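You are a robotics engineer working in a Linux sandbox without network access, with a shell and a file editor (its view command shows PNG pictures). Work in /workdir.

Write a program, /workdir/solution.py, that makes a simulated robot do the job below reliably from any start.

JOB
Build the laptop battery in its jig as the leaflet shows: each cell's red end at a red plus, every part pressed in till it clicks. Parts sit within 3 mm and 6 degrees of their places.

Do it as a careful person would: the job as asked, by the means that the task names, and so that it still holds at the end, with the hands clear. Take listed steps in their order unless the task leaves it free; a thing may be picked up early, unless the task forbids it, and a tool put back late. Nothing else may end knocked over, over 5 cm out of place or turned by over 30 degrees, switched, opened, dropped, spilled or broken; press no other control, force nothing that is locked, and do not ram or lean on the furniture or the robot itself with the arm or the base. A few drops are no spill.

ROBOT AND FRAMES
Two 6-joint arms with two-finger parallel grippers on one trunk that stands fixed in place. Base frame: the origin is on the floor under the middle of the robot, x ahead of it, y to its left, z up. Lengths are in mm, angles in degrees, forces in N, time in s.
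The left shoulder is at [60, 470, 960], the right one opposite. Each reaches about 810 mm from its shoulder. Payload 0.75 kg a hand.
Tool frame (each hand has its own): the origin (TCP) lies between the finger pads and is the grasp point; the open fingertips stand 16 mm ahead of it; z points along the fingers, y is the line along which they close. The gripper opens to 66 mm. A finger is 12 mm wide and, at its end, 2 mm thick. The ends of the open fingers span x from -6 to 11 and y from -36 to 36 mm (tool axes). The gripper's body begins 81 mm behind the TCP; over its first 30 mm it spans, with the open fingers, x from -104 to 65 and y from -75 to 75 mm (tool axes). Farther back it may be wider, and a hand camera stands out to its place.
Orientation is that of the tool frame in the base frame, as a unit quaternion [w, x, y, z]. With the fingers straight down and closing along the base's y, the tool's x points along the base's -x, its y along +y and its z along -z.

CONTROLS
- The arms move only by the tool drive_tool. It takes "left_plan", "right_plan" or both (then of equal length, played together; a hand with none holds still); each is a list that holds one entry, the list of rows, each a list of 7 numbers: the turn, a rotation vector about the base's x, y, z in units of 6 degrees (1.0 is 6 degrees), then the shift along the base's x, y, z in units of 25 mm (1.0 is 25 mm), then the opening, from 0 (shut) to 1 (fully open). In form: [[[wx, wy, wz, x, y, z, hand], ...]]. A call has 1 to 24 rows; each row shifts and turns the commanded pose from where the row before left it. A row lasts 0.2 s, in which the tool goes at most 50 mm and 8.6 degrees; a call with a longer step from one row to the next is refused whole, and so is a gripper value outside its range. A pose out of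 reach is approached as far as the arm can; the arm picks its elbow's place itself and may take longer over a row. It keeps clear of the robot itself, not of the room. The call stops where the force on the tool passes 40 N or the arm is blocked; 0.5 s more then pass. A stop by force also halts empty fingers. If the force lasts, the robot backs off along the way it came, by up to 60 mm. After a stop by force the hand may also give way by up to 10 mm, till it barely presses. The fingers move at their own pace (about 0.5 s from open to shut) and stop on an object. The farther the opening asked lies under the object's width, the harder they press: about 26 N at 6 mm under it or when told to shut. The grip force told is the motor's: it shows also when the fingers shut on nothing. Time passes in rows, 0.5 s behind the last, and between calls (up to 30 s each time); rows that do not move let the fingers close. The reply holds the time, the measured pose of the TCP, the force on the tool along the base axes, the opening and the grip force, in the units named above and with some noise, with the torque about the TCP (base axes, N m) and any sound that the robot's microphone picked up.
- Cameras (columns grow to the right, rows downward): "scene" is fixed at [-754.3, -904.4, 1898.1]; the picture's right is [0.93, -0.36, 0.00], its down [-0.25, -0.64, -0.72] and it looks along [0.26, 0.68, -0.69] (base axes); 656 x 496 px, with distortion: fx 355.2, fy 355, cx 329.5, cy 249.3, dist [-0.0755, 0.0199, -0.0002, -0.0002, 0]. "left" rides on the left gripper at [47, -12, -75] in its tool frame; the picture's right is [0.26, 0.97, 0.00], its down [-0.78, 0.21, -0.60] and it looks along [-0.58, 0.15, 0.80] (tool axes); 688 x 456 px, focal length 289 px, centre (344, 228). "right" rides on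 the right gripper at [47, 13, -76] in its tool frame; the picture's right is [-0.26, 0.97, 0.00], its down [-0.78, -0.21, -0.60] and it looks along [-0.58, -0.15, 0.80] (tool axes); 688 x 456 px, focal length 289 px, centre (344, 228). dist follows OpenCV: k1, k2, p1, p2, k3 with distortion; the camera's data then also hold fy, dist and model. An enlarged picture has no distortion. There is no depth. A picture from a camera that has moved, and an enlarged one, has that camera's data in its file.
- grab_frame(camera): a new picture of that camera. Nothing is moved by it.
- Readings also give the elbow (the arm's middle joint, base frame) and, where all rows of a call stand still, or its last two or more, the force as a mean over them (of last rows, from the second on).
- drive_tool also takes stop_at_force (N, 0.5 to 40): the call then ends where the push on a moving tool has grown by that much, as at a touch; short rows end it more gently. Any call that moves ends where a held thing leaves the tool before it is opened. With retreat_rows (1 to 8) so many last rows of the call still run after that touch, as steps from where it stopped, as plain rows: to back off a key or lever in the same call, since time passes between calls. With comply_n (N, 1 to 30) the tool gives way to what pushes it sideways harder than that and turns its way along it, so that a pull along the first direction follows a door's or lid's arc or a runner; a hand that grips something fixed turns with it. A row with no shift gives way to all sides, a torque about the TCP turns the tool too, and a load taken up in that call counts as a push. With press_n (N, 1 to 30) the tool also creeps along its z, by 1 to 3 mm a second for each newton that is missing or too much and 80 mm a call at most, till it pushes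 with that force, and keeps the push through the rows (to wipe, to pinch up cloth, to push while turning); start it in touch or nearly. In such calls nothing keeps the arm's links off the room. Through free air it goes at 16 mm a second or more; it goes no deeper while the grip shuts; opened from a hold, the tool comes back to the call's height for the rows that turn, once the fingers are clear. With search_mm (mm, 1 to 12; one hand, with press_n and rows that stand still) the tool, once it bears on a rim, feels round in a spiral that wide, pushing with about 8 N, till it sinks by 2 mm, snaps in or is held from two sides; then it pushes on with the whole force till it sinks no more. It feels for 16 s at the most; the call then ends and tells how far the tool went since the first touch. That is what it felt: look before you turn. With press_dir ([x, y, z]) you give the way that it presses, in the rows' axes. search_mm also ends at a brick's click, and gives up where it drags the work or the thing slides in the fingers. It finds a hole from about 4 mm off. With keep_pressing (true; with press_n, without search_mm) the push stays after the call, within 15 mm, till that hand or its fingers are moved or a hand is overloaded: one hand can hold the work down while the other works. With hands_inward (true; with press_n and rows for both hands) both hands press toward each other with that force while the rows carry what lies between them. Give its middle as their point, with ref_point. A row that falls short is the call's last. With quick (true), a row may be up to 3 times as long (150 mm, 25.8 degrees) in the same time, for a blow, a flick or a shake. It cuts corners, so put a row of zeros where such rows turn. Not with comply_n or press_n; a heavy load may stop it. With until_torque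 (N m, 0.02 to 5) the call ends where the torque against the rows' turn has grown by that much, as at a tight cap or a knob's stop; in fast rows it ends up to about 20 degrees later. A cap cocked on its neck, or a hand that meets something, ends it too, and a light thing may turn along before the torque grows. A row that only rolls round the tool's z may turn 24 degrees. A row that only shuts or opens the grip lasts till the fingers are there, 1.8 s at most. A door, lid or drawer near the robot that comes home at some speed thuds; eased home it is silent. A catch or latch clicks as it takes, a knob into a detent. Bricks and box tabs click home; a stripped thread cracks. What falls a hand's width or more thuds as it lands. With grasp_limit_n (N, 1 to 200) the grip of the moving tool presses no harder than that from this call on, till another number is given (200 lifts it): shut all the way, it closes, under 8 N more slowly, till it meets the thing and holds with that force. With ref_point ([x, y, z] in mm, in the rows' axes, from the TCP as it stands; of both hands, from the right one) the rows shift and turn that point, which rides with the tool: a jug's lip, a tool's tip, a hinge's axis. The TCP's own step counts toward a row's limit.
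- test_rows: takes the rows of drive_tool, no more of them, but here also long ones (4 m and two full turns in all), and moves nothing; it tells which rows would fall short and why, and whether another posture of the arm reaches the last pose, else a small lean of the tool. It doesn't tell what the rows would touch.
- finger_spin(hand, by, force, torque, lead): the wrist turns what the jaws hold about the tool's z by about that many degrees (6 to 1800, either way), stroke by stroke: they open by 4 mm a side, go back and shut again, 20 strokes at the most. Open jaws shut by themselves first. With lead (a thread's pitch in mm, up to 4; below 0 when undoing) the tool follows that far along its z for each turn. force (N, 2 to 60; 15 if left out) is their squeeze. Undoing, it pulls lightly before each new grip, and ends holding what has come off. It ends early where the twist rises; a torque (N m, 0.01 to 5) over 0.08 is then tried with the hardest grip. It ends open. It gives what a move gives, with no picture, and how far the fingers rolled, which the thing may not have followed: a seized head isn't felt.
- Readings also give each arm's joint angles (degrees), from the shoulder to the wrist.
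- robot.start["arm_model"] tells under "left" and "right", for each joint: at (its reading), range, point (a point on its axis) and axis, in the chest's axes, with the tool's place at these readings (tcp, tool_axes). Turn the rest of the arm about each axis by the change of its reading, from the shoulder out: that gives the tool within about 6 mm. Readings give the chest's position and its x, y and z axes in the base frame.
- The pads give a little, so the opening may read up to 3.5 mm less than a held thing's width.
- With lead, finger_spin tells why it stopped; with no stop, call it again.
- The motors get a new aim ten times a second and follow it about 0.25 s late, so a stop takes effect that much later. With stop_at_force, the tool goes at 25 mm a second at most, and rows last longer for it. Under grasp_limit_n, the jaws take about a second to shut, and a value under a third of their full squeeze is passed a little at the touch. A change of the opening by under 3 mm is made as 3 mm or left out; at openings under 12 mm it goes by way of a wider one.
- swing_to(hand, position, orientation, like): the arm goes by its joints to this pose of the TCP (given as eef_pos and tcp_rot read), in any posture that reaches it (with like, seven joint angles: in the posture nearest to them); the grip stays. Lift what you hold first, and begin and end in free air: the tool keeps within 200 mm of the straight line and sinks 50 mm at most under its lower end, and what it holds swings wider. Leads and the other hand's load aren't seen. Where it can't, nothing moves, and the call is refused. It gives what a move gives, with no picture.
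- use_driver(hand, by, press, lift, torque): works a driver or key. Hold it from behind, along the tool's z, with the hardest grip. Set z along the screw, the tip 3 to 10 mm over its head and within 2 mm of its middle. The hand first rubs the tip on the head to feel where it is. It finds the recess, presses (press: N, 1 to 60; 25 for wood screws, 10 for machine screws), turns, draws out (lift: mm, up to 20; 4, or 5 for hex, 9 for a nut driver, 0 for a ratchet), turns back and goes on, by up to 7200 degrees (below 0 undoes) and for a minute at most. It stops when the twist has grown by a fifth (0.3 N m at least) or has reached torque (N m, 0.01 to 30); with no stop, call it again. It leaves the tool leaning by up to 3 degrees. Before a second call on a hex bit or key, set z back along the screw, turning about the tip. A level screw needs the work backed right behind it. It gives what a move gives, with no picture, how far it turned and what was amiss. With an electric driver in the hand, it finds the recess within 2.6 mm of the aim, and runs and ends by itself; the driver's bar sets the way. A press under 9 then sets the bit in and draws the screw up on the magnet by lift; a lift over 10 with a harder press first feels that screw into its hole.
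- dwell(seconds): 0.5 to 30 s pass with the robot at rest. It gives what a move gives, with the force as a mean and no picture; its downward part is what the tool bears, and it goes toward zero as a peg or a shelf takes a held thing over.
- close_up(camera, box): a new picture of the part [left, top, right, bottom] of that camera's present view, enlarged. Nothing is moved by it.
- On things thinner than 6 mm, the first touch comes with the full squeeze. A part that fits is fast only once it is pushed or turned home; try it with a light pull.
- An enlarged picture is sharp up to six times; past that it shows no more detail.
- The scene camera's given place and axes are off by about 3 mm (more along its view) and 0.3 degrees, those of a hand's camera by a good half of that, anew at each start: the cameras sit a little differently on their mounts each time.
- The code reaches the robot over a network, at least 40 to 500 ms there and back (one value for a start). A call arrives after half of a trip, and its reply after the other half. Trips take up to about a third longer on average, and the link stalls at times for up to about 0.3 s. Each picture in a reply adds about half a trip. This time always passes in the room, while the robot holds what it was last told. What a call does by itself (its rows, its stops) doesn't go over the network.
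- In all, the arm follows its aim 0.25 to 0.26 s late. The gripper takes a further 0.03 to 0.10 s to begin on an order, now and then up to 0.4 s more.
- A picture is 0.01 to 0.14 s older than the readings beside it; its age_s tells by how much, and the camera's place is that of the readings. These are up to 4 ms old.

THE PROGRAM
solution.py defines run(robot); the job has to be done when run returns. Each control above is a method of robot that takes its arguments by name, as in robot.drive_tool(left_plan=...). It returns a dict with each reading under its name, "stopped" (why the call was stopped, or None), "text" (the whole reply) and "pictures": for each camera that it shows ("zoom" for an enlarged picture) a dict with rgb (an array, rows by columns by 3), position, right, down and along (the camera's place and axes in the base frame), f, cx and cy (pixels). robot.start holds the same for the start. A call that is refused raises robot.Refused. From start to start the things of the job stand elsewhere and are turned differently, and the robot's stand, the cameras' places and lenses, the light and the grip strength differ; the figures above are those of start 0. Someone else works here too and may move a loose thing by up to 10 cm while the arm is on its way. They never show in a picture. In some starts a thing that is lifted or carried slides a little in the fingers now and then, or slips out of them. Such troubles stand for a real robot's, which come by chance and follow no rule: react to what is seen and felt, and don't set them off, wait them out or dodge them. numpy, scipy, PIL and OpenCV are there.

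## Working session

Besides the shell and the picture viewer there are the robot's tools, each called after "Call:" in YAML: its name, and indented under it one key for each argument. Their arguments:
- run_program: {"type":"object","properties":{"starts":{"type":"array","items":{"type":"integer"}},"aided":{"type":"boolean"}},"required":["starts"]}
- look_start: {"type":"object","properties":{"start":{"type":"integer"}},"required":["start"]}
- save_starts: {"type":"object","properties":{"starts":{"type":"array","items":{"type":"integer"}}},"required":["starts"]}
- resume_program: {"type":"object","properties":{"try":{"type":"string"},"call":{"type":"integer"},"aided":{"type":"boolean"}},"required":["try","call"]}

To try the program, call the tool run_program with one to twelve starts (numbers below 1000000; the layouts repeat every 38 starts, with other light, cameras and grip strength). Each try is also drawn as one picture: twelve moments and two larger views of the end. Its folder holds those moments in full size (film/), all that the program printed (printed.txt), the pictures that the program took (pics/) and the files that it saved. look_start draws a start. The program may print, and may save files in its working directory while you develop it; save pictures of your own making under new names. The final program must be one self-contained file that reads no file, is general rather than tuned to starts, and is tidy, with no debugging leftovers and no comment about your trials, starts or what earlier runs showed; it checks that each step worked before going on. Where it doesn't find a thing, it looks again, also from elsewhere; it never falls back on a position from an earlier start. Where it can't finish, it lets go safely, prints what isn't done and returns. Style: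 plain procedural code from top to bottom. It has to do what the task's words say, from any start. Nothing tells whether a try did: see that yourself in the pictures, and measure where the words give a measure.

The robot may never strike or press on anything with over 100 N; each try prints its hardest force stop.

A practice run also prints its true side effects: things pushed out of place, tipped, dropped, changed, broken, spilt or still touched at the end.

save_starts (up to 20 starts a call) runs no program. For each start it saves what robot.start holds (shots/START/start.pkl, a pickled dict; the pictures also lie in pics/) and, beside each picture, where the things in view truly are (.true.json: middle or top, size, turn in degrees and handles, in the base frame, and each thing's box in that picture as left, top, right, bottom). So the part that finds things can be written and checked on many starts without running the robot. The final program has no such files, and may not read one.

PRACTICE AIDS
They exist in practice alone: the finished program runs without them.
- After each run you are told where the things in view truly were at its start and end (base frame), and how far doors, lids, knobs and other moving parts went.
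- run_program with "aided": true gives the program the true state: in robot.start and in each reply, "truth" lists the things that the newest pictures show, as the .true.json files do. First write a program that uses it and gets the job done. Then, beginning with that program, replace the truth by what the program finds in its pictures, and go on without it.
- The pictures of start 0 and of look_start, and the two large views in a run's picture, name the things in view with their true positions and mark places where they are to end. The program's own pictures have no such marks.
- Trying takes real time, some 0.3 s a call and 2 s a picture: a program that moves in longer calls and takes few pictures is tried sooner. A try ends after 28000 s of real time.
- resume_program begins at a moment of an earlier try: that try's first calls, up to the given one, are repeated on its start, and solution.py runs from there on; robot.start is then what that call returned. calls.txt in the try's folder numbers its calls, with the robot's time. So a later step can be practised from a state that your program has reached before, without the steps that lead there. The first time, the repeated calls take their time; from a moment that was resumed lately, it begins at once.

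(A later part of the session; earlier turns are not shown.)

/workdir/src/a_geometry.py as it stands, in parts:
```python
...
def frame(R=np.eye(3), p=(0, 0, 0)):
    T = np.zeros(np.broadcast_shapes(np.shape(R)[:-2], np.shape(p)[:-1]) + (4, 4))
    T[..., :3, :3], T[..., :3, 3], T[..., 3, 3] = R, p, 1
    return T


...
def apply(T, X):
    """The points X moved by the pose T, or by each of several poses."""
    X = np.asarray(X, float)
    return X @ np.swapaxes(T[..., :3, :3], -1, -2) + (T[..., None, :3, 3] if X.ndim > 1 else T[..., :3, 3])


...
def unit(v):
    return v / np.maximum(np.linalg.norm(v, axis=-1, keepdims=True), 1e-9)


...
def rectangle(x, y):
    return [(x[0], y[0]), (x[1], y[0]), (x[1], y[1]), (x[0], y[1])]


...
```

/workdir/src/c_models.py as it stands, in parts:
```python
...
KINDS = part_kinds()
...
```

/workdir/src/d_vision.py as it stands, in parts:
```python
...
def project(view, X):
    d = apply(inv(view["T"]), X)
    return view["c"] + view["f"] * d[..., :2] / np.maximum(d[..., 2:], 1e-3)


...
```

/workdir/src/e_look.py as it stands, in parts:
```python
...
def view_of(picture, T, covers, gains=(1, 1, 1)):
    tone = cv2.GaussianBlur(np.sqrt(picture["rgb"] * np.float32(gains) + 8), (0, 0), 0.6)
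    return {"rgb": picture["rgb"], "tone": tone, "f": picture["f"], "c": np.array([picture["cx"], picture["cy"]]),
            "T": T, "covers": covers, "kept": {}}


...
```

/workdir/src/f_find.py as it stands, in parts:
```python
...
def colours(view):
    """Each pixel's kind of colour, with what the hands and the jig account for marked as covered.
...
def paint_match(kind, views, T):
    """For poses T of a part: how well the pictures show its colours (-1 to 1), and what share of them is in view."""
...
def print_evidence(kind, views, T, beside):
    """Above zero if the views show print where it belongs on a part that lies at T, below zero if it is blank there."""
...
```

```bash
cd /workdir; awk '$1<=160' runs/046_start34/trace.txt | grep -vE " look |settle|shell|search|mount|jig|spot (cell|lid|plate|conn)" | sed 's/  */ /g' | cut -c1-180 | head -60; python - <<'EOF'
L=[l.split() for l in open('/workdir/runs/045_start31/calls.txt')]
print(''.join({'drive_tool':'D','grab_frame':'g','swing_to':'s','dwell':'w'}[l[3]]+(l[0] if l[3]=='grab_frame' and int(l[0])%5==0 else '') for l in L))
EOF
ls runs/045_start31/pics | grep png | sed 's/_left.png/L/g; s/_right.png/R/g; s/_scene.png/S/g' | tr '\n' ' '
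```

```text
6 spot controller [ 47.23 -214.34 6. ] share 1.00 seen 5 sur 0.6 paint 0.17/0.16 [ -2.94 -256.26 3. ]
10 spot controller [ 50.2 -229.62 6. ] share 0.11 seen 108 sur 0.6 paint 0.36/0.90 [ 189.74 -332.13 4.79]
12 spot controller [ 46.54 -221.84 6. ] share 0.05 seen 132 sur 0.4 paint 0.14/1.00 [ 138.25 -339.01 5.38]
21 spot controller [ 48.13 -220.55 6. ] share 0.02 seen 42 sur 0.1 paint 0.55/0.81 [ 149.37 -374.51 4.77]
29 spot controller [ 48.72 -222.76 6. ] share 0.15 seen 13 sur 0.6 paint 0.32/0.16 [ 67.19 -135.16 2.73]
37 spot controller [ 48.29 -252.46 6. ] share 0.83 seen 163 sur 0.0 paint 0.46/1.00 [ 44.89 -225.04 9.47]
39 seen controller share 0.83 seen 151 sur 0.3 paint 0.44/1.00 [ 0.2 1.21 0.13 45.01 -225.18 8.47] true [45, -225, 9] -90.0/0
39 evidence 0.7685233750885371
42 seen controller share 0.77 seen 294 sur 0.0 paint 0.44/1.00 [ 0.07 0.74 0. 45. -225.12 8.5 ] true [45, -225, 9] -90.0/0
42 evidence 1.1064294466964677
45 seen controller share 0.73 seen 453 sur 0.0 paint 0.43/1.00 [ 0.1 1.09 0. 45.01 -225.03 8.65] true [45, -225, 9] -90.0/0
45 evidence 1.0202996963945354
48 seen controller share 0.71 seen 437 sur 0.0 paint 0.41/1.00 [ -0.15 0.7 -0.12 45.08 -224.96 8.68] true [45, -225, 9] -90.0/0
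48 evidence 0.03923785761365384
52 seen controller share 0.75 seen 458 sur 0.1 paint 0.34/1.00 [ -0.09 -0.16 -0.07 45.14 -224.89 8.76] true [45, -225, 9] -90.0/0
52 off 226.2427973979418 False False 0
52 PLAN controller [ 45.08 -224.96 8.68] 0.1 r w5 tip[0, 0, 1] a[0.0, -0.0, -1.0]
56 pick share 0.71 seen 195 sur 0.4 paint 0.62/0.81 [ 44.92 -224.74 8.64] true [45, -225, 9] -90.0/0
64 held first_grasp share 0.85 seen 181 sur 0.4 paint 0.51/0.44 w 4.0 d [ 0.41 -1.4 -0.12] [-0.09 -0.11 0.17] at [ 46.07 -223.46 40.52] true [46, -224, 41] -90.0/0
64 PLAN controller [ 46.07 -223.46 40.52] 0.5 r w5 tip[0, 0, 1] a[-0.0, -0.0, -1.0]
67 held first_grasp share 0.86 seen 169 sur 0.7 paint 0.37/0.19 w 4.0 d [-1.62 0.18 0.06] [-0.15 0.09 0.16] at [20.23 3.48 39.29] true [20, 4, 40] 90.0/8
72 refused [ 63.36 61.4 36.34 -8.11 87.81 -26.19]
74 refused [ 62.44 59.22 39.92 -6.96 83.76 -27.59]
77 refused [ 64. 62.04 35.7 -8.75 88.45 -26.83]
79 refused [ 63.08 59.86 39.28 -7.6 84.4 -28.23]
82 refused [ 64.4 62.44 35.3 -9.15 88.85 -27.23]
84 refused [ 63.48 60.26 38.88 -8. 84.8 -28.63]
87 refused [ 64.72 62.76 34.98 -9.47 89.17 -27.55]
89 refused [ 63.8 60.58 38.56 -8.32 85.12 -28.95]
92 refused [ 63.77 59.97 42.38 -7.24 79.58 -29.43]
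93 lower want [-2.86 2.25 3.99] is [ 12.73 -34.12 121.97 47.42 -34.99 13.96] F [0.75 0.26 5.9 ]
94 refused [ 63.17 57.12 49.15 -5.87 73.13 -30.2 ]
95 lower want [ 0. 0.5 -1.5] is [ 14.39 -37.64 121.52 47.56 -33.38 11.38] F [0.69 1.83 6.9 ]
97 held grasp share 0.37 seen 179 sur 3.6 paint 0.09/0.44 w 4.0 d [-1.54 0.1 0.55] [-0.12 0.43 0.19] at [ 69.42 -33.41 22.73] true [68, -34, 23] 38.0/26
97 held grasp share 0.85 seen 179 sur 5.8 paint 0.35/0.56 w 4.0 d [ -0.85 -19.38 1.34] [-1.2 -0.04 0.26] at [ 68.28 -33.58 22.48] true [68, -34, 23] 38.0/26
97 in 110.32372696903911
98 PLAN controller [ 93.22 -89.13 28.12] 1.0 r w5 tip[0, -1, 1] a[0.0, -0.3, -0.9]
101 held first_grasp share 0.88 seen 171 sur 2.3 paint 0.43/0.38 w 4.0 d [-1.11 -3.99 -0.6 ] [-0.28 0.08 -0. ] at [20.11 -0.18 40.74] true [20, -1, 42] 91.0/3
106 lower want [ 2.86 -2.25 3.99] is [ 3.42 -0.31 0.03 -22.45 -1.09 6.47] F [-4.4 -8.3 3.9]
107 lower want [ 0. -0.5 2. ] is [ 0.44 -0.01 -0.28 -21.51 -0.09 3.12] F [-3.7 -7.6 3.1]
109 held grasp share 0.84 seen 172 sur 0.8 paint 0.39/0.50 w 4.0 d [-0.78 -4.02 -0.55] [-0.27 -0.02 0. ] at [-0.06 -0.31 15.11] true [-1, -1, 16] 90.0/4
109 in 21.4750566583806
110 PLAN controller [ 0.14 1.93 40. ] 1.0 r w5 tip[0, -1, 2] a[0.0, -0.4, -0.9]
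112 held first_grasp share 0.89 seen 177 sur 0.3 paint 0.45/0.28 w 4.0 d [-0.63 -1.15 -0.34] [-0.08 0.13 -0. ] at [20.29 -0.58 34.28] true [20, -1, 35] 90.0/2
120 lower want [ 2.87 -1.55 3.99] is [ 3.17 0.06 0.11 -16.01 -1.32 4.1 ] F [-5.1 -8. 3.3]
121 lower want [0. 0.2 2. ] is [ 0.4 0.19 0.15 -15.96 0.86 2.03] F [-5. -8.5 2.5]
123 held grasp share 0.80 seen 174 sur 1.4 paint 0.48/0.22 w 4.0 d [-0.18 -1.17 -0.44] [-0.05 0.06 0.01] at [ 5.38 1.02 14.1 ] true [5, 1, 15] 91.0/4
123 in 16.459254438180487
124 PLAN controller [ 5.94 1.75 38.83] 1.0 r w5 tip[0, -1, 2] a[0.0, -0.4, -0.9]
126 held first_grasp share 0.92 seen 179 sur 0.4 paint 0.49/0.33 w 4.0 d [ 0.89 -0.74 0.39] [ 0.09 -0.08 -0.06] at [21.98 1.67 39.05] true [21, 1, 40] 90.0/3
140 lower want [ 2.86 -2.95 3.99] is [ 2.92 -0.09 0.08 -12.5 -3.15 3.98] F [-3.9 -7.3 2.3]
141 lower want [-0. -1.2 2. ] is [ 0.11 0.04 0.01 -12.93 -0.6 2.56] F [-5.1 -8.7 2.3]
143 held grasp share 0.92 seen 178 sur 0.3 paint 0.48/0.22 w 4.0 d [ 1.07 -0.77 0.41] [ 0.12 -0.13 -0.06] at [ 8.49 -0.61 14.46] true [8, -1, 15] 90.0/2
143 in 13.047381109949338
147 put down [-70.14 -68.66 30.06] [-70.13 -69.7 28.45]
153 seen controller share 0.73 seen 177 sur 11.7 paint 0.64/1.00 [ -1.89 1.93 0.17 -68.97 -78.64 9.93] true [-70, -79, 9] -91.0/0
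153 evidence 1.4127809774843265
156 seen controller share 0.81 seen 331 sur 1.2 paint 0.55/1.00 [ -0.4 0.67 -0.68 -69.63 -78.76 8.42] true [-70, -79, 9] -91.0/0
156 evidence 2.6881890887704323
156 off 120.94587377823187 False False 0
DDDgg5DgDDg10DgDgDDDDDg20gDgDg25DgDgDDDDDg35DgDgDgDgDg45DgDgDgDgDg55DgDgDgDgDg65DgDgDgDgDg75DDgDg80DgDDDDgDDg90DDDgDDDgDDgDDgDsswsswsswsswsDDgDDDg125DDDDg130DgDsswsswsDDDDDgDDgDsswsswsswsswsswgssssssDDDDDDDDDgDDg185sswsswsswsswsssssssssDDDg210DDgsswsswsswsswsssssssssDDDgDDgsswsswsswsswsssssssssDDDgDDgsswsswsswsswsssssssssssDDDgDgDg300DgDDD
000L 000R 000S 005R 006R 009R 013R 016R 019R 028L 029L 031L 034L 037L 039L 048R 051R 053R 056R 058R 061R 063R 065R 068R 070R 072R 075R 077R 079R 082R 084R 086R 089R 091R 093R 095R 099L 102L 104L 111R 114R 119R 124R 128R 132R 150R 155R 161L 163L 178L 181L 199L 217R 220R 246R 249R 275R 279R 305R 308R 336R 338R 341R 344R 
```

```bash
cd /workdir && python - <<'EOF'
import cv2,numpy as np,glob
d='runs/045_start31/pics/'
n=['111_right','114_right','119_right','124_right','336_right','341_right']
ims=[]
for k in n:
    im=cv2.resize(cv2.imread(d+k+'.png'),(516,342)); cv2.putText(im,k,(5,20),0,0.7,(0,255,255),2); ims.append(im)
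cv2.imwrite('/tmp/m.png',np.vstack([np.hstack(ims[i:i+3]) for i in range(0,6,3)]))
EOF
ls *.py | tr '\n' ' '; grep -l "PLAN controller \[ *4[45]\.[0-9]* -22[45]" runs/*/trace.txt
```

```text
ba0.py ba1.py ba2.py ba3.py col.py dev.py ed.py final_041.py final_045.py fing.py fing2.py fing3.py fing4.py geo.py kin.py lay.py lib.py mdl.py mont.py plot.py pm.py pm2.py pm3.py solution.py t1.py t10.py t11.py t12.py t13.py t14.py t15.py t16.py t17.py t18.py t19.py t2.py t20.py t21.py t22.py t23.py t24.py t25.py t26.py t27.py t28.py t29.py t3.py t4.py t5.py t6.py t7.py t8.py t9.py x1.py x2.py x3.py x4.py x5.py x6.py xc.py xe.py xlid.py runs/046_start31/trace.txt
runs/046_start34/trace.txt
```

View /tmp/m.png

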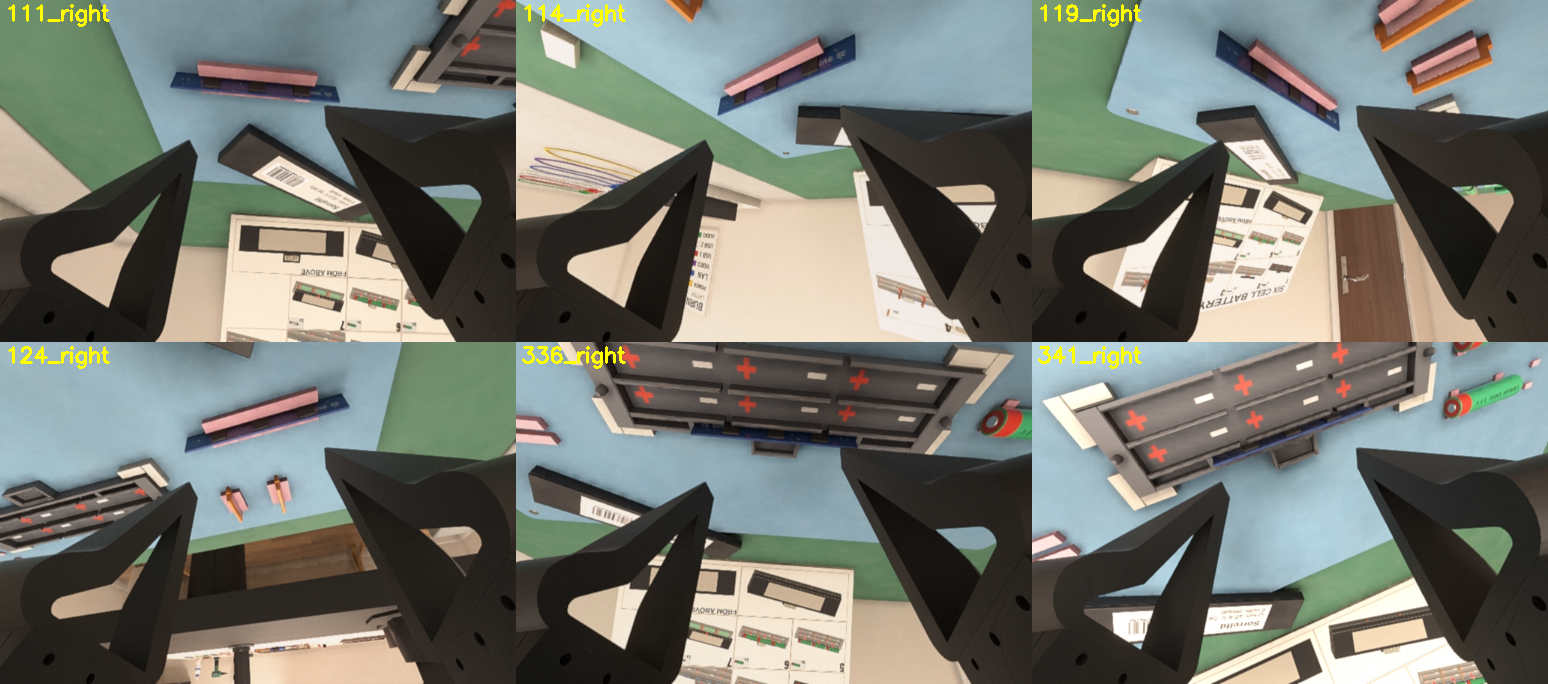

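```bash
cd /workdir && cat > /tmp/ld.py <<'EOF'
import pickle,glob,sys,cv2,numpy as np
src=''.join(open(f).read() for f in sorted(glob.glob('/workdir/src/*.py')))
def trace(*a): pass
exec(src,globals())
np.set_printoptions(suppress=True,precision=2,linewidth=200)
def load(run,tags,kind=None):
    f=open('/workdir/runs/%s/log.pkl'%run,'rb')
    while True:
        try: tag,n,hand,d=pickle.load(f)
        except EOFError: return
        if tag in tags and (kind is None or d.get('kind')==kind):
            rgb=cv2.imdecode(d['png'],1)
            v=view_of({'rgb':rgb,'f':d['f'],'cx':d['c'][0],'cy':d['c'][1]},d['T'],d['covers'],d['gains'])
            yield n,v,d.get('P')
EOF
cat > /tmp/v1.py <<'EOF'
exec(open('/tmp/ld.py').read())
PAL=np.array([(0,200,0),(255,0,0),(255,150,0),(0,0,255),(255,255,255),(40,40,40),(120,200,220),(200,0,200),(128,128,0)],np.uint8)
tiles=[];k=KINDS['controller']
for run in('046_start31','046_start34'):
    for n,v,P in load(run,['seen'],'controller'):
        if abs(P[1,3]+225)>5: continue
        T=frame(p=(45,-225,9)); row=[]
        for pose in (T,T@k['flip']):
            for S in k['same']:
                m,l,s,nr=(np.array(a,float) for a in k['print'])
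                if unit(v['T'][:3,3]-T[:3,3])@(pose@S)[:3,:3]@nr>0:
                    u,w=np.meshgrid(np.linspace(-2.5,2.5,100),np.linspace(2.5,-2.5,100))
                    X=apply(pose@S,m+u[...,None]*l+w[...,None]*s)
                    im=cv2.remap(v['rgb'],project(v,X).astype(np.float32),None,cv2.INTER_LINEAR); im=(255*(im/255)**0.7).astype(np.uint8)
                    cv2.rectangle(im,(30,30),(70,70),(255,255,0),1); row.append(im)
        c=project(v,T[:3,3]).astype(int); C=np.pad(PAL[colours(v)],((100,100),(100,100),(0,0)))[c[1]:c[1]+200,c[0]:c[0]+200]
        tiles.append(np.hstack([np.vstack(row),C]))
        print(run,n,'ev',np.round([print_evidence('controller',[v],A,[]) for A in(P,P@k['flip'])],2),'upright' if P[2,2]>0 else 'FLIPPED',np.round(paint_match('controller',[v],T),2))
tiles+=[tiles[0]*0]*(-len(tiles)%4)
cv2.imwrite('/tmp/m.png',np.vstack([np.hstack(tiles[i:i+4]) for i in range(0,len(tiles),4)])[...,::-1])
EOF
python /tmp/v1.py
```

```text
046_start31 59 ev [1.58 1.92] upright [0.42 1.  ]
046_start31 62 ev [1.29 1.63] upright [0.32 1.  ]
046_start31 65 ev [0.79 0.23] upright [0.19 1.  ]
046_start31 119 ev [1.5  0.58] upright [0.46 1.  ]
046_start31 122 ev [1.25 1.43] upright [0.34 1.  ]
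046_start31 125 ev [0.74 0.86] upright [0.24 1.  ]
046_start31 129 ev [0.9  1.04] upright [0.4 1. ]
046_start31 132 ev [1.27 0.01] upright [0.23 1.  ]
046_start34 39 ev [1.53 0.76] upright [0.51 1.  ]
046_start34 42 ev [1.6  1.28] upright [0.34 1.  ]
046_start34 45 ev [1.02 1.4 ] upright [0.23 1.  ]
046_start34 48 ev [1.14 2.  ] upright [0.12 1.  ]
046_start34 52 ev [1.07 1.55] upright [0.18 1.  ]
```

View /tmp/m.png

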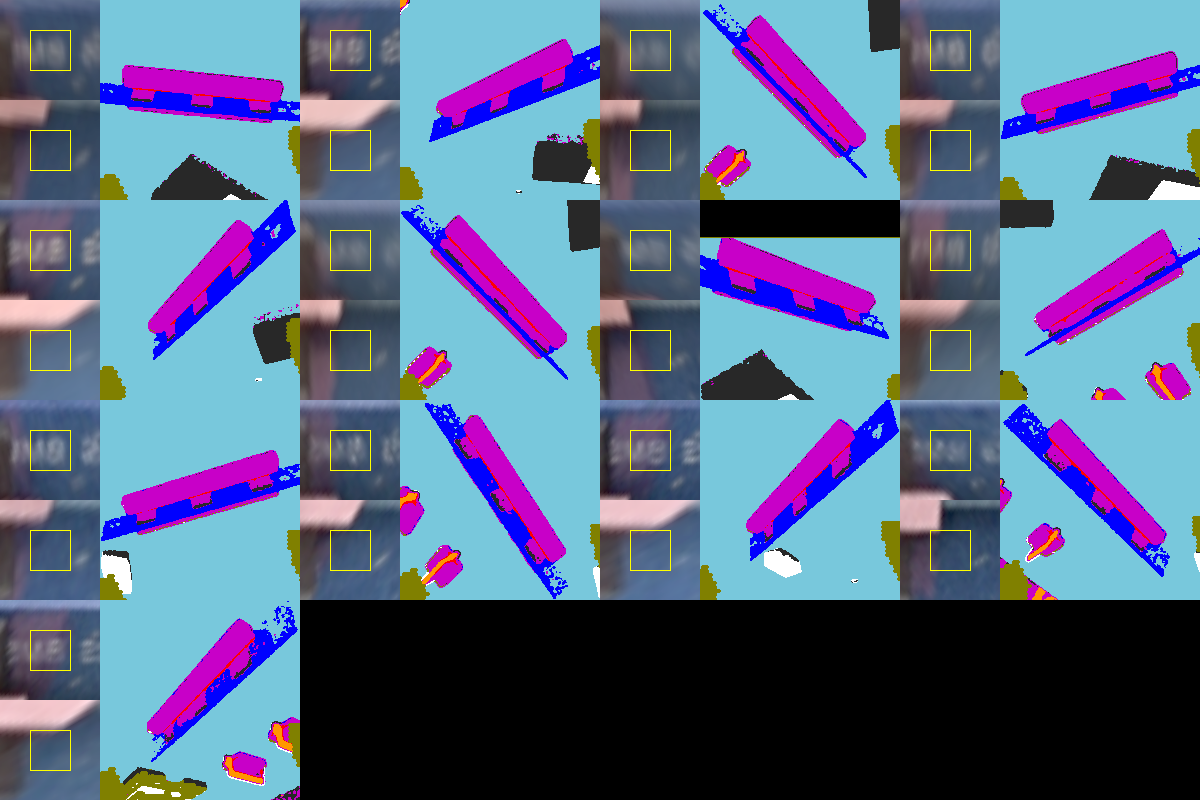

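```bash
cd /workdir && awk '$1>=385 && $1<=440' runs/046_start33/trace.txt | grep -E "PLAN|!!|seen cell|inward|GONE" | sed 's/  */ /g' | cut -c1-200; python - <<'EOF'
L=[l.split() for l in open('/workdir/runs/045_start33/calls.txt')]
print(''.join({'drive_tool':'D','grab_frame':'g','swing_to':'s','dwell':'w'}[l[3]]+(l[0] if l[3]=='grab_frame' and int(l[0])%7==0 else '') for l in L[300:]))
EOF
cat > /tmp/v2.py <<'EOF'
exec(open('/tmp/ld.py').read())
import os
data=[]
for run in sorted(os.listdir('/workdir/runs')):
    if run[:3] in('040','042','044','046') :
        for tag in('seen','held'):
          for kind in('controller','connector','lid'):
            for n,v,P in load(run,[tag],kind):
                if kind=='lid' and run[:3]!='044': continue
                data.append((run,n,tag,kind,{k:v[k] for k in('f','c','T','covers')},cv2.imencode('.png',v['rgb'])[1],(v['tone']**2-8).mean((0,1))/v['rgb'].mean((0,1)),P))
pickle.dump(data,open('/tmp/prints.pkl','wb')); print(len(data))
EOF
python /tmp/v2.py
```

```text
398 PLAN cell [ 48.25 180.78 34.78] 3.0 l w18 tip[0, 13, 0] a[-0.0, -0.5, -0.9]
399 !! [] stopped in row 9 (left hand): the held thing left the tool; the commanded pose is now the measured one left [ 53.07 120.43 69.2 ] [-2.8 1.6 0.7]
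407 seen cell share 0.96 seen 55 sur 0.0 paint 0.83/0.75 [ -1.4 0. -0.19 99.31 152.27 8.08] true [99, 151, 9] -90.0/135
415 seen cell share 0.91 seen 149 sur 0.1 paint 0.74/0.97 [ -1.45 0.01 0.07 99.32 151.99 8.64] true [99, 151, 9] -90.0/135
415 PLAN cell [ 99.32 151.99 8.64] 7.5 l w18 tip[0, -20, 0] a[0.5, -0.3, -0.8] | r w18 tip[-1, 13, 0] a[-1.0, -0.0, 0.3] @[-84, 224, 65]
433 PLAN cell [ 98.96 153.49 35.14] 6.0 l w18 tip[-1, -20, 1] a[0.5, -0.3, -0.8] | r w18 tip[-1, 13, 0] a[-1.0, -0.0, 0.3] @[-84, 224, 65]
g301sssDDDDgDgDgDDgDsswsswsDDgDDDgDsswsswsswsswsswgsssDDDDgDDDDDgDg364DDDDDDg371DsswsswsDDgDDg385DsswsswsswsswsswgDDDDgDDgsswsswssssDDDgDDDDgDgDDg434DsswsswsDDgDDg448DsswsswsswgDDDDDDDgDDgsswsssssDDDgDDDDDgDg490DDDDDDg497DsswsswsDDgDDg511Dsswsswsswsswg525ssssssDDDDgDDDDDgDgDDDDDDgDsswsswsswsswsDDgDDgDsswsswsswgDDDDgDDgsswsswsswsssDDDgDDDDgDgDDDgDsswsswsswsswsDDgDDg637DsswsswsswgDDDDDDDgDDgsswssssDDDgDDDDDgDgDDgDsswsDDgDgDDDDDDDgDDDDDgDg707DgDgDgDDDgDgDDgDDgDDg728DgDDgDD
582
```

```bash
cd /workdir && ls && wc -l src/*.py && cat final.sh build.sh && cat src/a_geometry.py src/b_arm.py
```

```text
ba0.py
ba1.pkl
ba1.py
ba2.pkl
ba2.py
ba3.pkl
ba3.py
build.sh
cams0.pkl
col.py
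colsamp.pkl
dev.py
ed.py
final.sh
final_041.py
final_045.py
fing.py
fing2.py
fing3.pkl
fing3.py
fing4.pkl
fing4.py
fric.pkl
geo.py
inst.pkl
kin.py
lay.py
lib.py
mdl.py
mont.py
pics
plot.py
pm.py
pm2.py
pm3.py
runs
shots
sm.sh
solution.py
src
src_bak1
src_bak2
src_bak3
src_bak4
src_bak5
src_bak6
src_bak7
start0
t1.py
t10.py
t11.py
t12.py
t13.py
t14.py
t15.py
t16.py
t17.py
t18.py
t19.py
t2.py
t20.py
t21.py
t22.py
t23.py
t24.py
t25.py
t26.py
t27.py
t28.py
t29.py
t3.py
t4.py
t5.py
t6.py
t7.py
t8.py
t9.py
x1.py
x2.py
x3.py
x4.py
x5.py
x6.py
xc.py
xe.py
xlid.py
  182 src/a_geometry.py
  238 src/b_arm.py
  140 src/c_models.py
  153 src/d_vision.py
  268 src/e_look.py
  341 src/f_find.py
  227 src/g_plan.py
  369 src/h_handle.py
   83 src/i_main.py
 2001 total
#!/bin/bash
# the finished program: the sources without their trace lines
cat src/*.py | grep -vE '^\s*trace\(' > solution.py && python -c "import ast;ast.parse(open('solution.py').read())" && grep -c trace solution.py
#!/bin/bash
cat "$@" > solution.py && python -c "import ast;ast.parse(open('solution.py').read())"
"""Build the laptop battery in its jig: controller board, connector, contact plates, cells, lid.

The hand cameras find the jig and the parts by fitting models of them to the pictures. Each part is taken, passed
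to the other hand if it has to be turned over, lowered into its seat and pressed until its click is heard."""

import itertools
import re

import cv2
import numpy as np
from scipy.spatial.transform import Rotation

UP = np.array([0.0, 0.0, 1.0])


# ---------------------------------------------------------------- poses

def turn(v):
    return Rotation.from_rotvec(v).as_matrix()


def turn_of(R):
    return Rotation.from_matrix(R).as_rotvec()


def euler(axes, degrees):
    return Rotation.from_euler(axes, degrees, degrees=True).as_matrix()


def frame(R=np.eye(3), p=(0, 0, 0)):
    T = np.zeros(np.broadcast_shapes(np.shape(R)[:-2], np.shape(p)[:-1]) + (4, 4))
    T[..., :3, :3], T[..., :3, 3], T[..., 3, 3] = R, p, 1
    return T


def inv(T):
    return np.linalg.inv(T)


def apply(T, X):
    """The points X moved by the pose T, or by each of several poses."""
    X = np.asarray(X, float)
    return X @ np.swapaxes(T[..., :3, :3], -1, -2) + (T[..., None, :3, 3] if X.ndim > 1 else T[..., :3, 3])


def pose_of(d):
    """The pose given by six numbers: a rotation vector and a shift."""
    return frame(turn(d[..., :3]), d[..., 3:])


def numbers_of(T):
    return np.concatenate([turn_of(T[..., :3, :3]), T[..., :3, 3]], -1)


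def shifted(T, by):
    return frame(p=by) @ T


def backed(T, mm):
    return T @ frame(p=-mm * UP)


def gap(A, B):
    """How far two poses lie apart, in mm and in degrees."""
    d = numbers_of(inv(A) @ B)
    return np.linalg.norm(d[..., 3:], axis=-1), np.degrees(np.linalg.norm(d[..., :3], axis=-1))


def between(A, B, shares):
    d = np.outer(shares, numbers_of(inv(A) @ B))
    return A @ pose_of(d)


def unit(v):
    return v / np.maximum(np.linalg.norm(v, axis=-1, keepdims=True), 1e-9)


def doubt(degrees, mm):
    """The covariance of a pose that may be off by about so much about and along each axis."""
    return np.diag(np.r_[np.radians(np.broadcast_to(degrees, 3)), np.broadcast_to(mm, 3)] ** 2)


# ---------------------------------------------------------------- solids

def loft(a, b, drawn=True):
    """A convex solid between two rings of points: its bounding planes and its edges with their two faces."""
    a, b = np.array(a, float), np.array(b, float)
    a2, b2 = np.roll(a, -1, 0), np.roll(b, -1, 0)
    middle = (a.mean(0) + b.mean(0)) / 2
    normals = unit(np.vstack([np.cross(b2 - a, b - a2), np.cross(a, a2).sum(0), np.cross(b, b2).sum(0)]))
    on = np.vstack([(a + b + a2 + b2) / 4, a.mean(0), b.mean(0)])
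    normals *= np.sign(((on - middle) * normals).sum(1))[:, None]
    side, caps = normals[:-2], [np.tile(n, (len(a), 1)) for n in normals[-2:]]
    edges = np.vstack([np.stack([a, a2, side, caps[0]], 1), np.stack([b, b2, side, caps[1]], 1),
                       np.stack([a, b, side, np.roll(side, 1, 0)], 1)])
    return {"planes": np.c_[normals, (normals * on).sum(1)], "edges": edges if drawn else edges[:0],
            "corners": np.vstack([a, b])}


def ring(outline, axis, level):
    return np.insert(np.array(outline, float), axis, level, axis=1)


def prism(outline, axis, low, high, drawn=True):
    return loft(ring(outline, axis, low), ring(outline, axis, high), drawn)


def rectangle(x, y):
    return [(x[0], y[0]), (x[1], y[0]), (x[1], y[1]), (x[0], y[1])]


def circle(r, n=20, centre=(0, 0)):
    t = np.arange(n) * 2 * np.pi / n
    return np.c_[np.cos(t), np.sin(t)] * r + centre


def box(x, y, z, drawn=True):
    return prism(rectangle(x, y), 2, *z, drawn)


def decal(outline, axis, level, facing=1):
    """A flat printed shape: edges that hide nothing."""
    a = ring(outline, axis, level)
    n = np.tile(np.eye(3)[axis] * facing, (len(a), 1))
    return {"planes": None, "edges": np.stack([a, np.roll(a, -1, 0), n, n], 1), "corners": a}


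def moved(solids, T):
    out = []
    for s in solids:
        e = s["edges"] @ T[:3, :3].T
        e[:, :2] += T[:3, 3]
        planes = s["planes"]
        if planes is not None:
            n = planes[:, :3] @ T[:3, :3].T
            planes = np.c_[n, planes[:, 3] + n @ T[:3, 3]]
        out.append({"planes": planes, "edges": e, "corners": apply(T, s["corners"])})
    return out


def hidden(X, eye, solids, grow=-0.05):
    """Which of the points X are hidden from the eye by the solids."""
    out = np.zeros(len(X), bool)
    d = X - eye
    for s in solids:
        if s["planes"] is None:
            continue
        n = s["planes"][:, :3]
        room = s["planes"][:, 3] + grow - n @ eye
        speed = d @ n.T
        t = room / np.where(np.abs(speed) < 1e-9, 1e-9, speed)
        enter = np.where(speed < 0, t, 0).max(1)
        leave = np.where(speed >= 0, t, 1).min(1)
        out |= np.maximum(enter, 0) < np.minimum(leave, 1)
    return out


def clearance(X, solids, most=12.0):
    """For each point about how far it lies outside the solids; below zero if inside one."""
    flat = X.reshape(-1, 3)
    out = np.full(len(flat), float(most))
    low, high = flat.min(0, initial=np.inf), flat.max(0, initial=-np.inf)
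    for s in solids:
        a, b = s["corners"].min(0) - most, s["corners"].max(0) + most
        if s["planes"] is None or (a > high).any() or (b < low).any():
            continue
        near = np.flatnonzero((flat[:, 2] < b[2]) & (flat[:, 1] > a[1]) & (flat[:, 1] < b[1])
                              & (flat[:, 0] > a[0]) & (flat[:, 0] < b[0]))
        out[near] = np.minimum(out[near], (flat[near] @ s["planes"][:, :3].T - s["planes"][:, 3]).max(1))
    return out.reshape(X.shape[:-1])


def skin(solids, step):
    """Points about a step apart on the edges and the side faces of the solids."""
    points = []
    for s in solids:
        a, b = np.split(s["corners"], 2)
        for p, q, r, t in zip(a, np.roll(a, -1, 0), b, np.roll(b, -1, 0)):
            for u in np.linspace(0, 1, 2 + int(np.linalg.norm(r - p) / step)):
                start, end = p + u * (r - p), q + u * (t - q)
                points.append(np.linspace(start, end, 1 + int(np.linalg.norm(end - start) / step), endpoint=False))
    return np.vstack(points)


# ---------------------------------------------------------------- arms
# All work is done in the jig's frame: origin on the board under the middle of the shell, x toward the
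# connector's pocket, z up. Each arm learns from its pictures where its readings put it in that frame.

GIVE = np.array([0.3, 0.16, 0.15, 0.55, 0.55, 0.55])      # degrees a joint yields for each N m
STICK = np.array([0.31, 0.8, 0.42, 0.13, 0.08, 0.3])      # degrees a joint stays behind its aim
RUN_UP = np.array([0.3, 0.3, 0.5, 0.6, 0.5, 0.8])         # degrees a joint needs to get going
WEIGHT = np.array([6.3, 3.8, 1.0])                        # N m of upper arm, forearm and hand when level
JOINT_ERROR = np.array([1.5, 0.8, 1.0, 2.8, 1.8, 3.2])    # degrees a joint may truly be off its reading
DRIFT = doubt(0.1, 0.3)                                   # what those errors leave unexplained
WIDEST = 66.0
TIP = 15.9                                                # how far the fingertips stand ahead of the TCP
TIPS = np.array([3.5, 0, TIP])                            # their middle in the tool's frame


def new_arm(start, hand):
    model = start["arm_model"][hand]
    points = np.array(model["point"] + [model["tcp"]])[[1, 3, 5, 7]] + start["chest position"]
    spans = np.diff(points, axis=0)
    lengths = np.linalg.norm(spans, axis=1)
    mirror = model["axis"][0][2]
    heading = np.radians(model["at"][0] * mirror)
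    slant = np.degrees(np.arctan2(spans[0] @ (np.cos(heading), np.sin(heading), 0), spans[0, 2]))
    limits = np.delete(np.array(model["range"]), 2, axis=0)
    low, high = limits[:, 0] + 8, limits[:, 1] - 8
    low[2:5], high[1], high[3] = (26, -135, 14), limits[1, 1] - 2.5, 135
    errors = np.zeros((18, 18))
    errors[:6, :6] = doubt((0.6, 0.6, 8), (60, 60, 6))
    errors[6:12, 6:12], errors[12:, 12:] = np.diag(JOINT_ERROR ** 2), DRIFT
    arm = {"hand": hand, "shoulder": points[0], "lengths": lengths, "bend": slant - model["at"][1],
           "signs": np.array([mirror, 1, 1, mirror, 1, mirror]), "low": low, "high": high,
           "play": np.zeros(6), "opening": WIDEST, "base": frame(p=(-420, 0, -748)),
           "errors": np.zeros(18), "doubt": errors, "gains": np.ones(3), "holds": None, "clicks": 0}
    take_readings(arm, start)
    arm["seen_at"] = arm["q"]
    return arm


def link_axes(arm, q):
    """The directions of upper arm, forearm and tool, and the tool's rotation, for joint angles in degrees."""
    upper = euler("ZY", np.stack([q[..., 0], q[..., 1] + arm["bend"]], -1))
    fore = euler("ZY", np.stack([q[..., 0], q[..., 1] + q[..., 2]], -1))
    tool = fore @ euler("ZYZ", q[..., 3:])
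    return np.stack([upper[..., 2], fore[..., 2], tool[..., 2]], -2), tool


def forward(arm, q):
    axes, R = link_axes(arm, q)
    return frame(R, arm["shoulder"] + arm["lengths"] @ axes)


def backward(arm, T):
    """The joint angles for tool poses; a pose that is too far away gives a straight elbow."""
    upper, fore, tool = arm["lengths"]
    x, y, z = np.moveaxis(T[..., :3, 3] - tool * T[..., :3, 2] - arm["shoulder"], -1, 0)
    fold = np.arccos(np.clip((x * x + y * y + z * z - upper ** 2 - fore ** 2) / (2 * upper * fore), -1, 1))
    slant = np.arctan2(np.hypot(x, y), z) - np.arctan2(fore * np.sin(fold), upper + fore * np.cos(fold))
    heading = np.arctan2(y, x)
    W = np.swapaxes(euler("ZY", np.degrees(np.stack([heading, slant + fold], -1))), -1, -2) @ T[..., :3, :3]
    q = np.stack([heading, slant, fold, np.arctan2(W[..., 1, 2], W[..., 0, 2]),
                  np.arccos(np.clip(W[..., 2, 2], -1, 1)), np.arctan2(W[..., 2, 1], -W[..., 2, 0])], -1)
    return np.degrees(q) + np.array([0, -1, 1, 0, 0, 0]) * arm["bend"]


def jacobian(arm, q):
    """Turn (rad) and shift (mm) of the tool along the base's axes for a degree of each joint."""
    T, moves = forward(arm, q), forward(arm, q + 0.01 * np.eye(6))
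    return np.c_[turn_of(moves[:, :3, :3] @ T[:3, :3].T), moves[:, :3, 3] - T[:3, 3]].T / 0.01


def sag(arm, q):
    """How far each joint hangs from its aim under the arm's weight."""
    energy = link_axes(arm, q + np.vstack([np.zeros(6), 0.01 * np.eye(6)]))[0][..., 2] @ WEIGHT
    return -GIVE * np.degrees(energy[1:] - energy[0]) / 0.01


def take_readings(arm, reply):
    """Note the opening and the joint angles, sharpened by the more finely given pose of the tool."""
    hand = arm["hand"]
    q = np.delete(np.array(reply[hand + "_joint angles"]), 2) * arm["signs"]
    read = frame(Rotation.from_quat(np.roll(reply[hand + "_tcp_rot"], -1)).as_matrix(), reply[hand + "_eef_pos"])
    T = forward(arm, q)
    miss = np.r_[turn_of(read[:3, :3] @ T[:3, :3].T), read[:3, 3] - T[:3, 3]]
    weights = np.r_[[1200] * 3, [12] * 3]
    J = jacobian(arm, q) * weights[:, None]
    arm["q"] = q + np.linalg.solve(J.T @ J + 600 * np.eye(6), J.T @ (miss * weights))
    arm["width"], arm["grip"] = reply[hand + "_width"], reply[hand + "_grip_force"]
    arm["force"] = np.array(reply.get(hand + "_mean force", reply[hand + "_contact_force"]))


def base_pose(arm):
    return pose_of(arm["errors"][:6]) @ arm["base"]


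def tool_pose(arm, q=None, errors=None):
    """Where the tool truly is in the jig's frame."""
    q = arm["q"] if q is None else q
    e = arm["errors"] if errors is None else errors
    return pose_of(e[..., :6]) @ arm["base"] @ forward(arm, q + e[..., 6:12]) @ pose_of(e[..., 12:])


def joints_for(arm, T):
    """The readings at which the tool truly stands at T."""
    e = arm["errors"]
    return backward(arm, inv(base_pose(arm)) @ T @ inv(pose_of(e[12:]))) - e[6:12]


def reach_to(arm, point):
    return np.linalg.norm((apply(base_pose(arm), arm["shoulder"]) - point)[:2])


def strain(arm, q):
    """How awkward postures are: nothing well within the joints' ranges, infinite outside them."""
    room = np.minimum(q - arm["low"], arm["high"] - q)
    return np.where((room > 0).all(-1), (np.clip(1 - room / (22, 12, 22, 22, 22, 22), 0, 1) ** 2).sum(-1), np.inf)


def carry(arm):
    if arm["holds"]:
        arm["holds"]["T"] = tool_pose(arm) @ arm["grasp"]


def listen(arm, reply):
    """Count the clicks that were heard."""
    arm["clicks"] += len(re.findall(r"snap|click", " ".join(re.findall(r"heard.*", reply["text"]))))


def clicks_heard(arms):
    return sum(arm["clicks"] for arm in arms)


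def take_replies(arm, replies):
    """Note the readings and the sounds. Tells why the move was stopped, if it was."""
    for each in (arm["other"], arm):
        take_readings(each, replies[-1])
        carry(each)
    for reply in replies:
        listen(arm, reply)
    trace("replies", arm, replies)
    return replies[-1]["stopped"]


def drive(robot, arm, aims, **options):
    """Lead the motors' aims through these joint angles and wait for the arm to come to rest."""
    poses = forward(arm, np.array(aims))
    steps = np.c_[np.degrees(turn_of(poses[1:, :3, :3] @ np.swapaxes(poses[:-1, :3, :3], 1, 2))),
                  np.diff(poses[:, :3, 3], axis=0)]
    rows = []
    for step in steps:
        pieces = 1 + int(max(np.linalg.norm(step[:3]) / 8.4, np.linalg.norm(step[3:]) / 48))
        rows += [step / pieces / (6, 6, 6, 25, 25, 25)] * pieces
    rows = [[*map(float, row), arm["opening"] / WIDEST] for row in rows + [np.zeros(6)] * 3]
    replies = []
    while rows and not (replies and replies[-1]["stopped"]):
        replies.append(robot.drive_tool(**{arm["hand"] + "_plan": [rows[:24]]}, **options))
        rows = rows[24:]
    return take_replies(arm, replies)


def follow(robot, arm, path, **options):
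    """Take the joints along a path, aiming ahead of them by their sag and their friction."""
    before, play = arm["q"], arm["play"]
    aims = [before - sag(arm, before) + play]
    for q, step in zip(path, np.diff([before, *path], axis=0)):
        play = np.clip(play + STICK * step / 0.05, -STICK, STICK)
        aims.append(q - sag(arm, q) + play)
    stopped = drive(robot, arm, aims, **options)
    slack = np.clip(aims[-1] + sag(arm, arm["q"]) - arm["q"], -STICK, STICK)
    dragged = (np.abs(arm["q"] - before) > 0.06) & (np.abs(play) > 0.99 * STICK)
    arm["play"] = np.where(dragged, play, slack)
    if stopped:
        arm["play"] = sag(arm, arm["q"])
    return stopped


def line(arm, start, goal, mm=30.0):
    """The joint path that takes the tool straight from one pose to another, so many mm a row."""
    far, turned = gap(start, goal)
    rows = 1 + int(max(far / mm, turned * 4 / mm))
    return joints_for(arm, between(start, goal, np.arange(1, rows + 1) / rows))


def move(robot, arm, goal, mm=20.0, **options):
    return follow(robot, arm, line(arm, tool_pose(arm), goal, mm), **options)


def swing(robot, arm, q, play):
    """Set the motors' aims outright, which is finer than rows are, to lie beyond the joint angles q by play."""
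    before, aim = arm["q"] - sag(arm, arm["q"]) + arm["play"], q - sag(arm, q) + play
    T = forward(arm, aim)
    try:
        reply = robot.swing_to(hand=arm["hand"], position=T[:3, 3].tolist(),
                               orientation=np.roll(Rotation.from_matrix(T[:3, :3]).as_quat(), 1).tolist(),
                               like=np.insert(aim * arm["signs"], 2, 0).tolist())
        stopped = take_replies(arm, [reply])
    except robot.Refused:
        trace("refused", arm, aim)
        stopped = drive(robot, arm, [before, aim])
    arm["play"] = sag(arm, arm["q"]) + (0 if stopped else aim - arm["q"])
    return stopped


def rest(robot, arm):
    """Let the joints creep to a standstill."""
    take_replies(arm, [robot.dwell(seconds=0.5)])


def settle(robot, arm, goal, onward, within, size=20.0):
    """Rehearse the last stretch until the tool stops at goal, heading for onward. Tells the play to go on with."""
    q, way = joints_for(arm, goal), onward[:3, 3] - goal[:3, 3]
    step, way = (joints_for(arm, onward) - q) * 9 / np.linalg.norm(way), unit(way)
    sides, trim = np.where(step < 0, -1, 1), np.zeros(6)
    via = q - sides * np.maximum(np.abs(step), RUN_UP)
    for gain in (0.8, 0.5, 0.4, 0.3):
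        swing(robot, arm, via, trim - sides * STICK)
        swing(robot, arm, q, trim + sides * STICK)
        rest(robot, arm)
        miss = numbers_of(inv(frame(p=goal[:3, 3])) @ tool_pose(arm) @ frame(goal[:3, :3].T))
        trace("settle", miss)
        if np.linalg.norm(np.r_[miss[:3] * size, miss[3:] - 0.6 * (miss[3:] @ way) * way]) < within:
            break
        trim = trim + gain * np.clip(q - arm["q"], -0.8, 0.8)
    return trim + sides * STICK


def pushing(arm, q, force):
    """The play beyond the joint angles q at which the fingertips push straight down with this force."""
    down = -force * UP
    wrench = np.r_[np.cross(forward(arm, q)[:3, :3] @ TIPS, down), down]
    return GIVE * np.degrees(jacobian(arm, q).T @ wrench) / 1000


def set_fingers(robot, arm, opening):
    arm["opening"] = float(np.clip(opening, 0, WIDEST))
    rows = [[0, 0, 0, 0, 0, 0, arm["opening"] / WIDEST]] * 4
    return take_replies(arm, [robot.drive_tool(**{arm["hand"] + "_plan": [rows]})])
```

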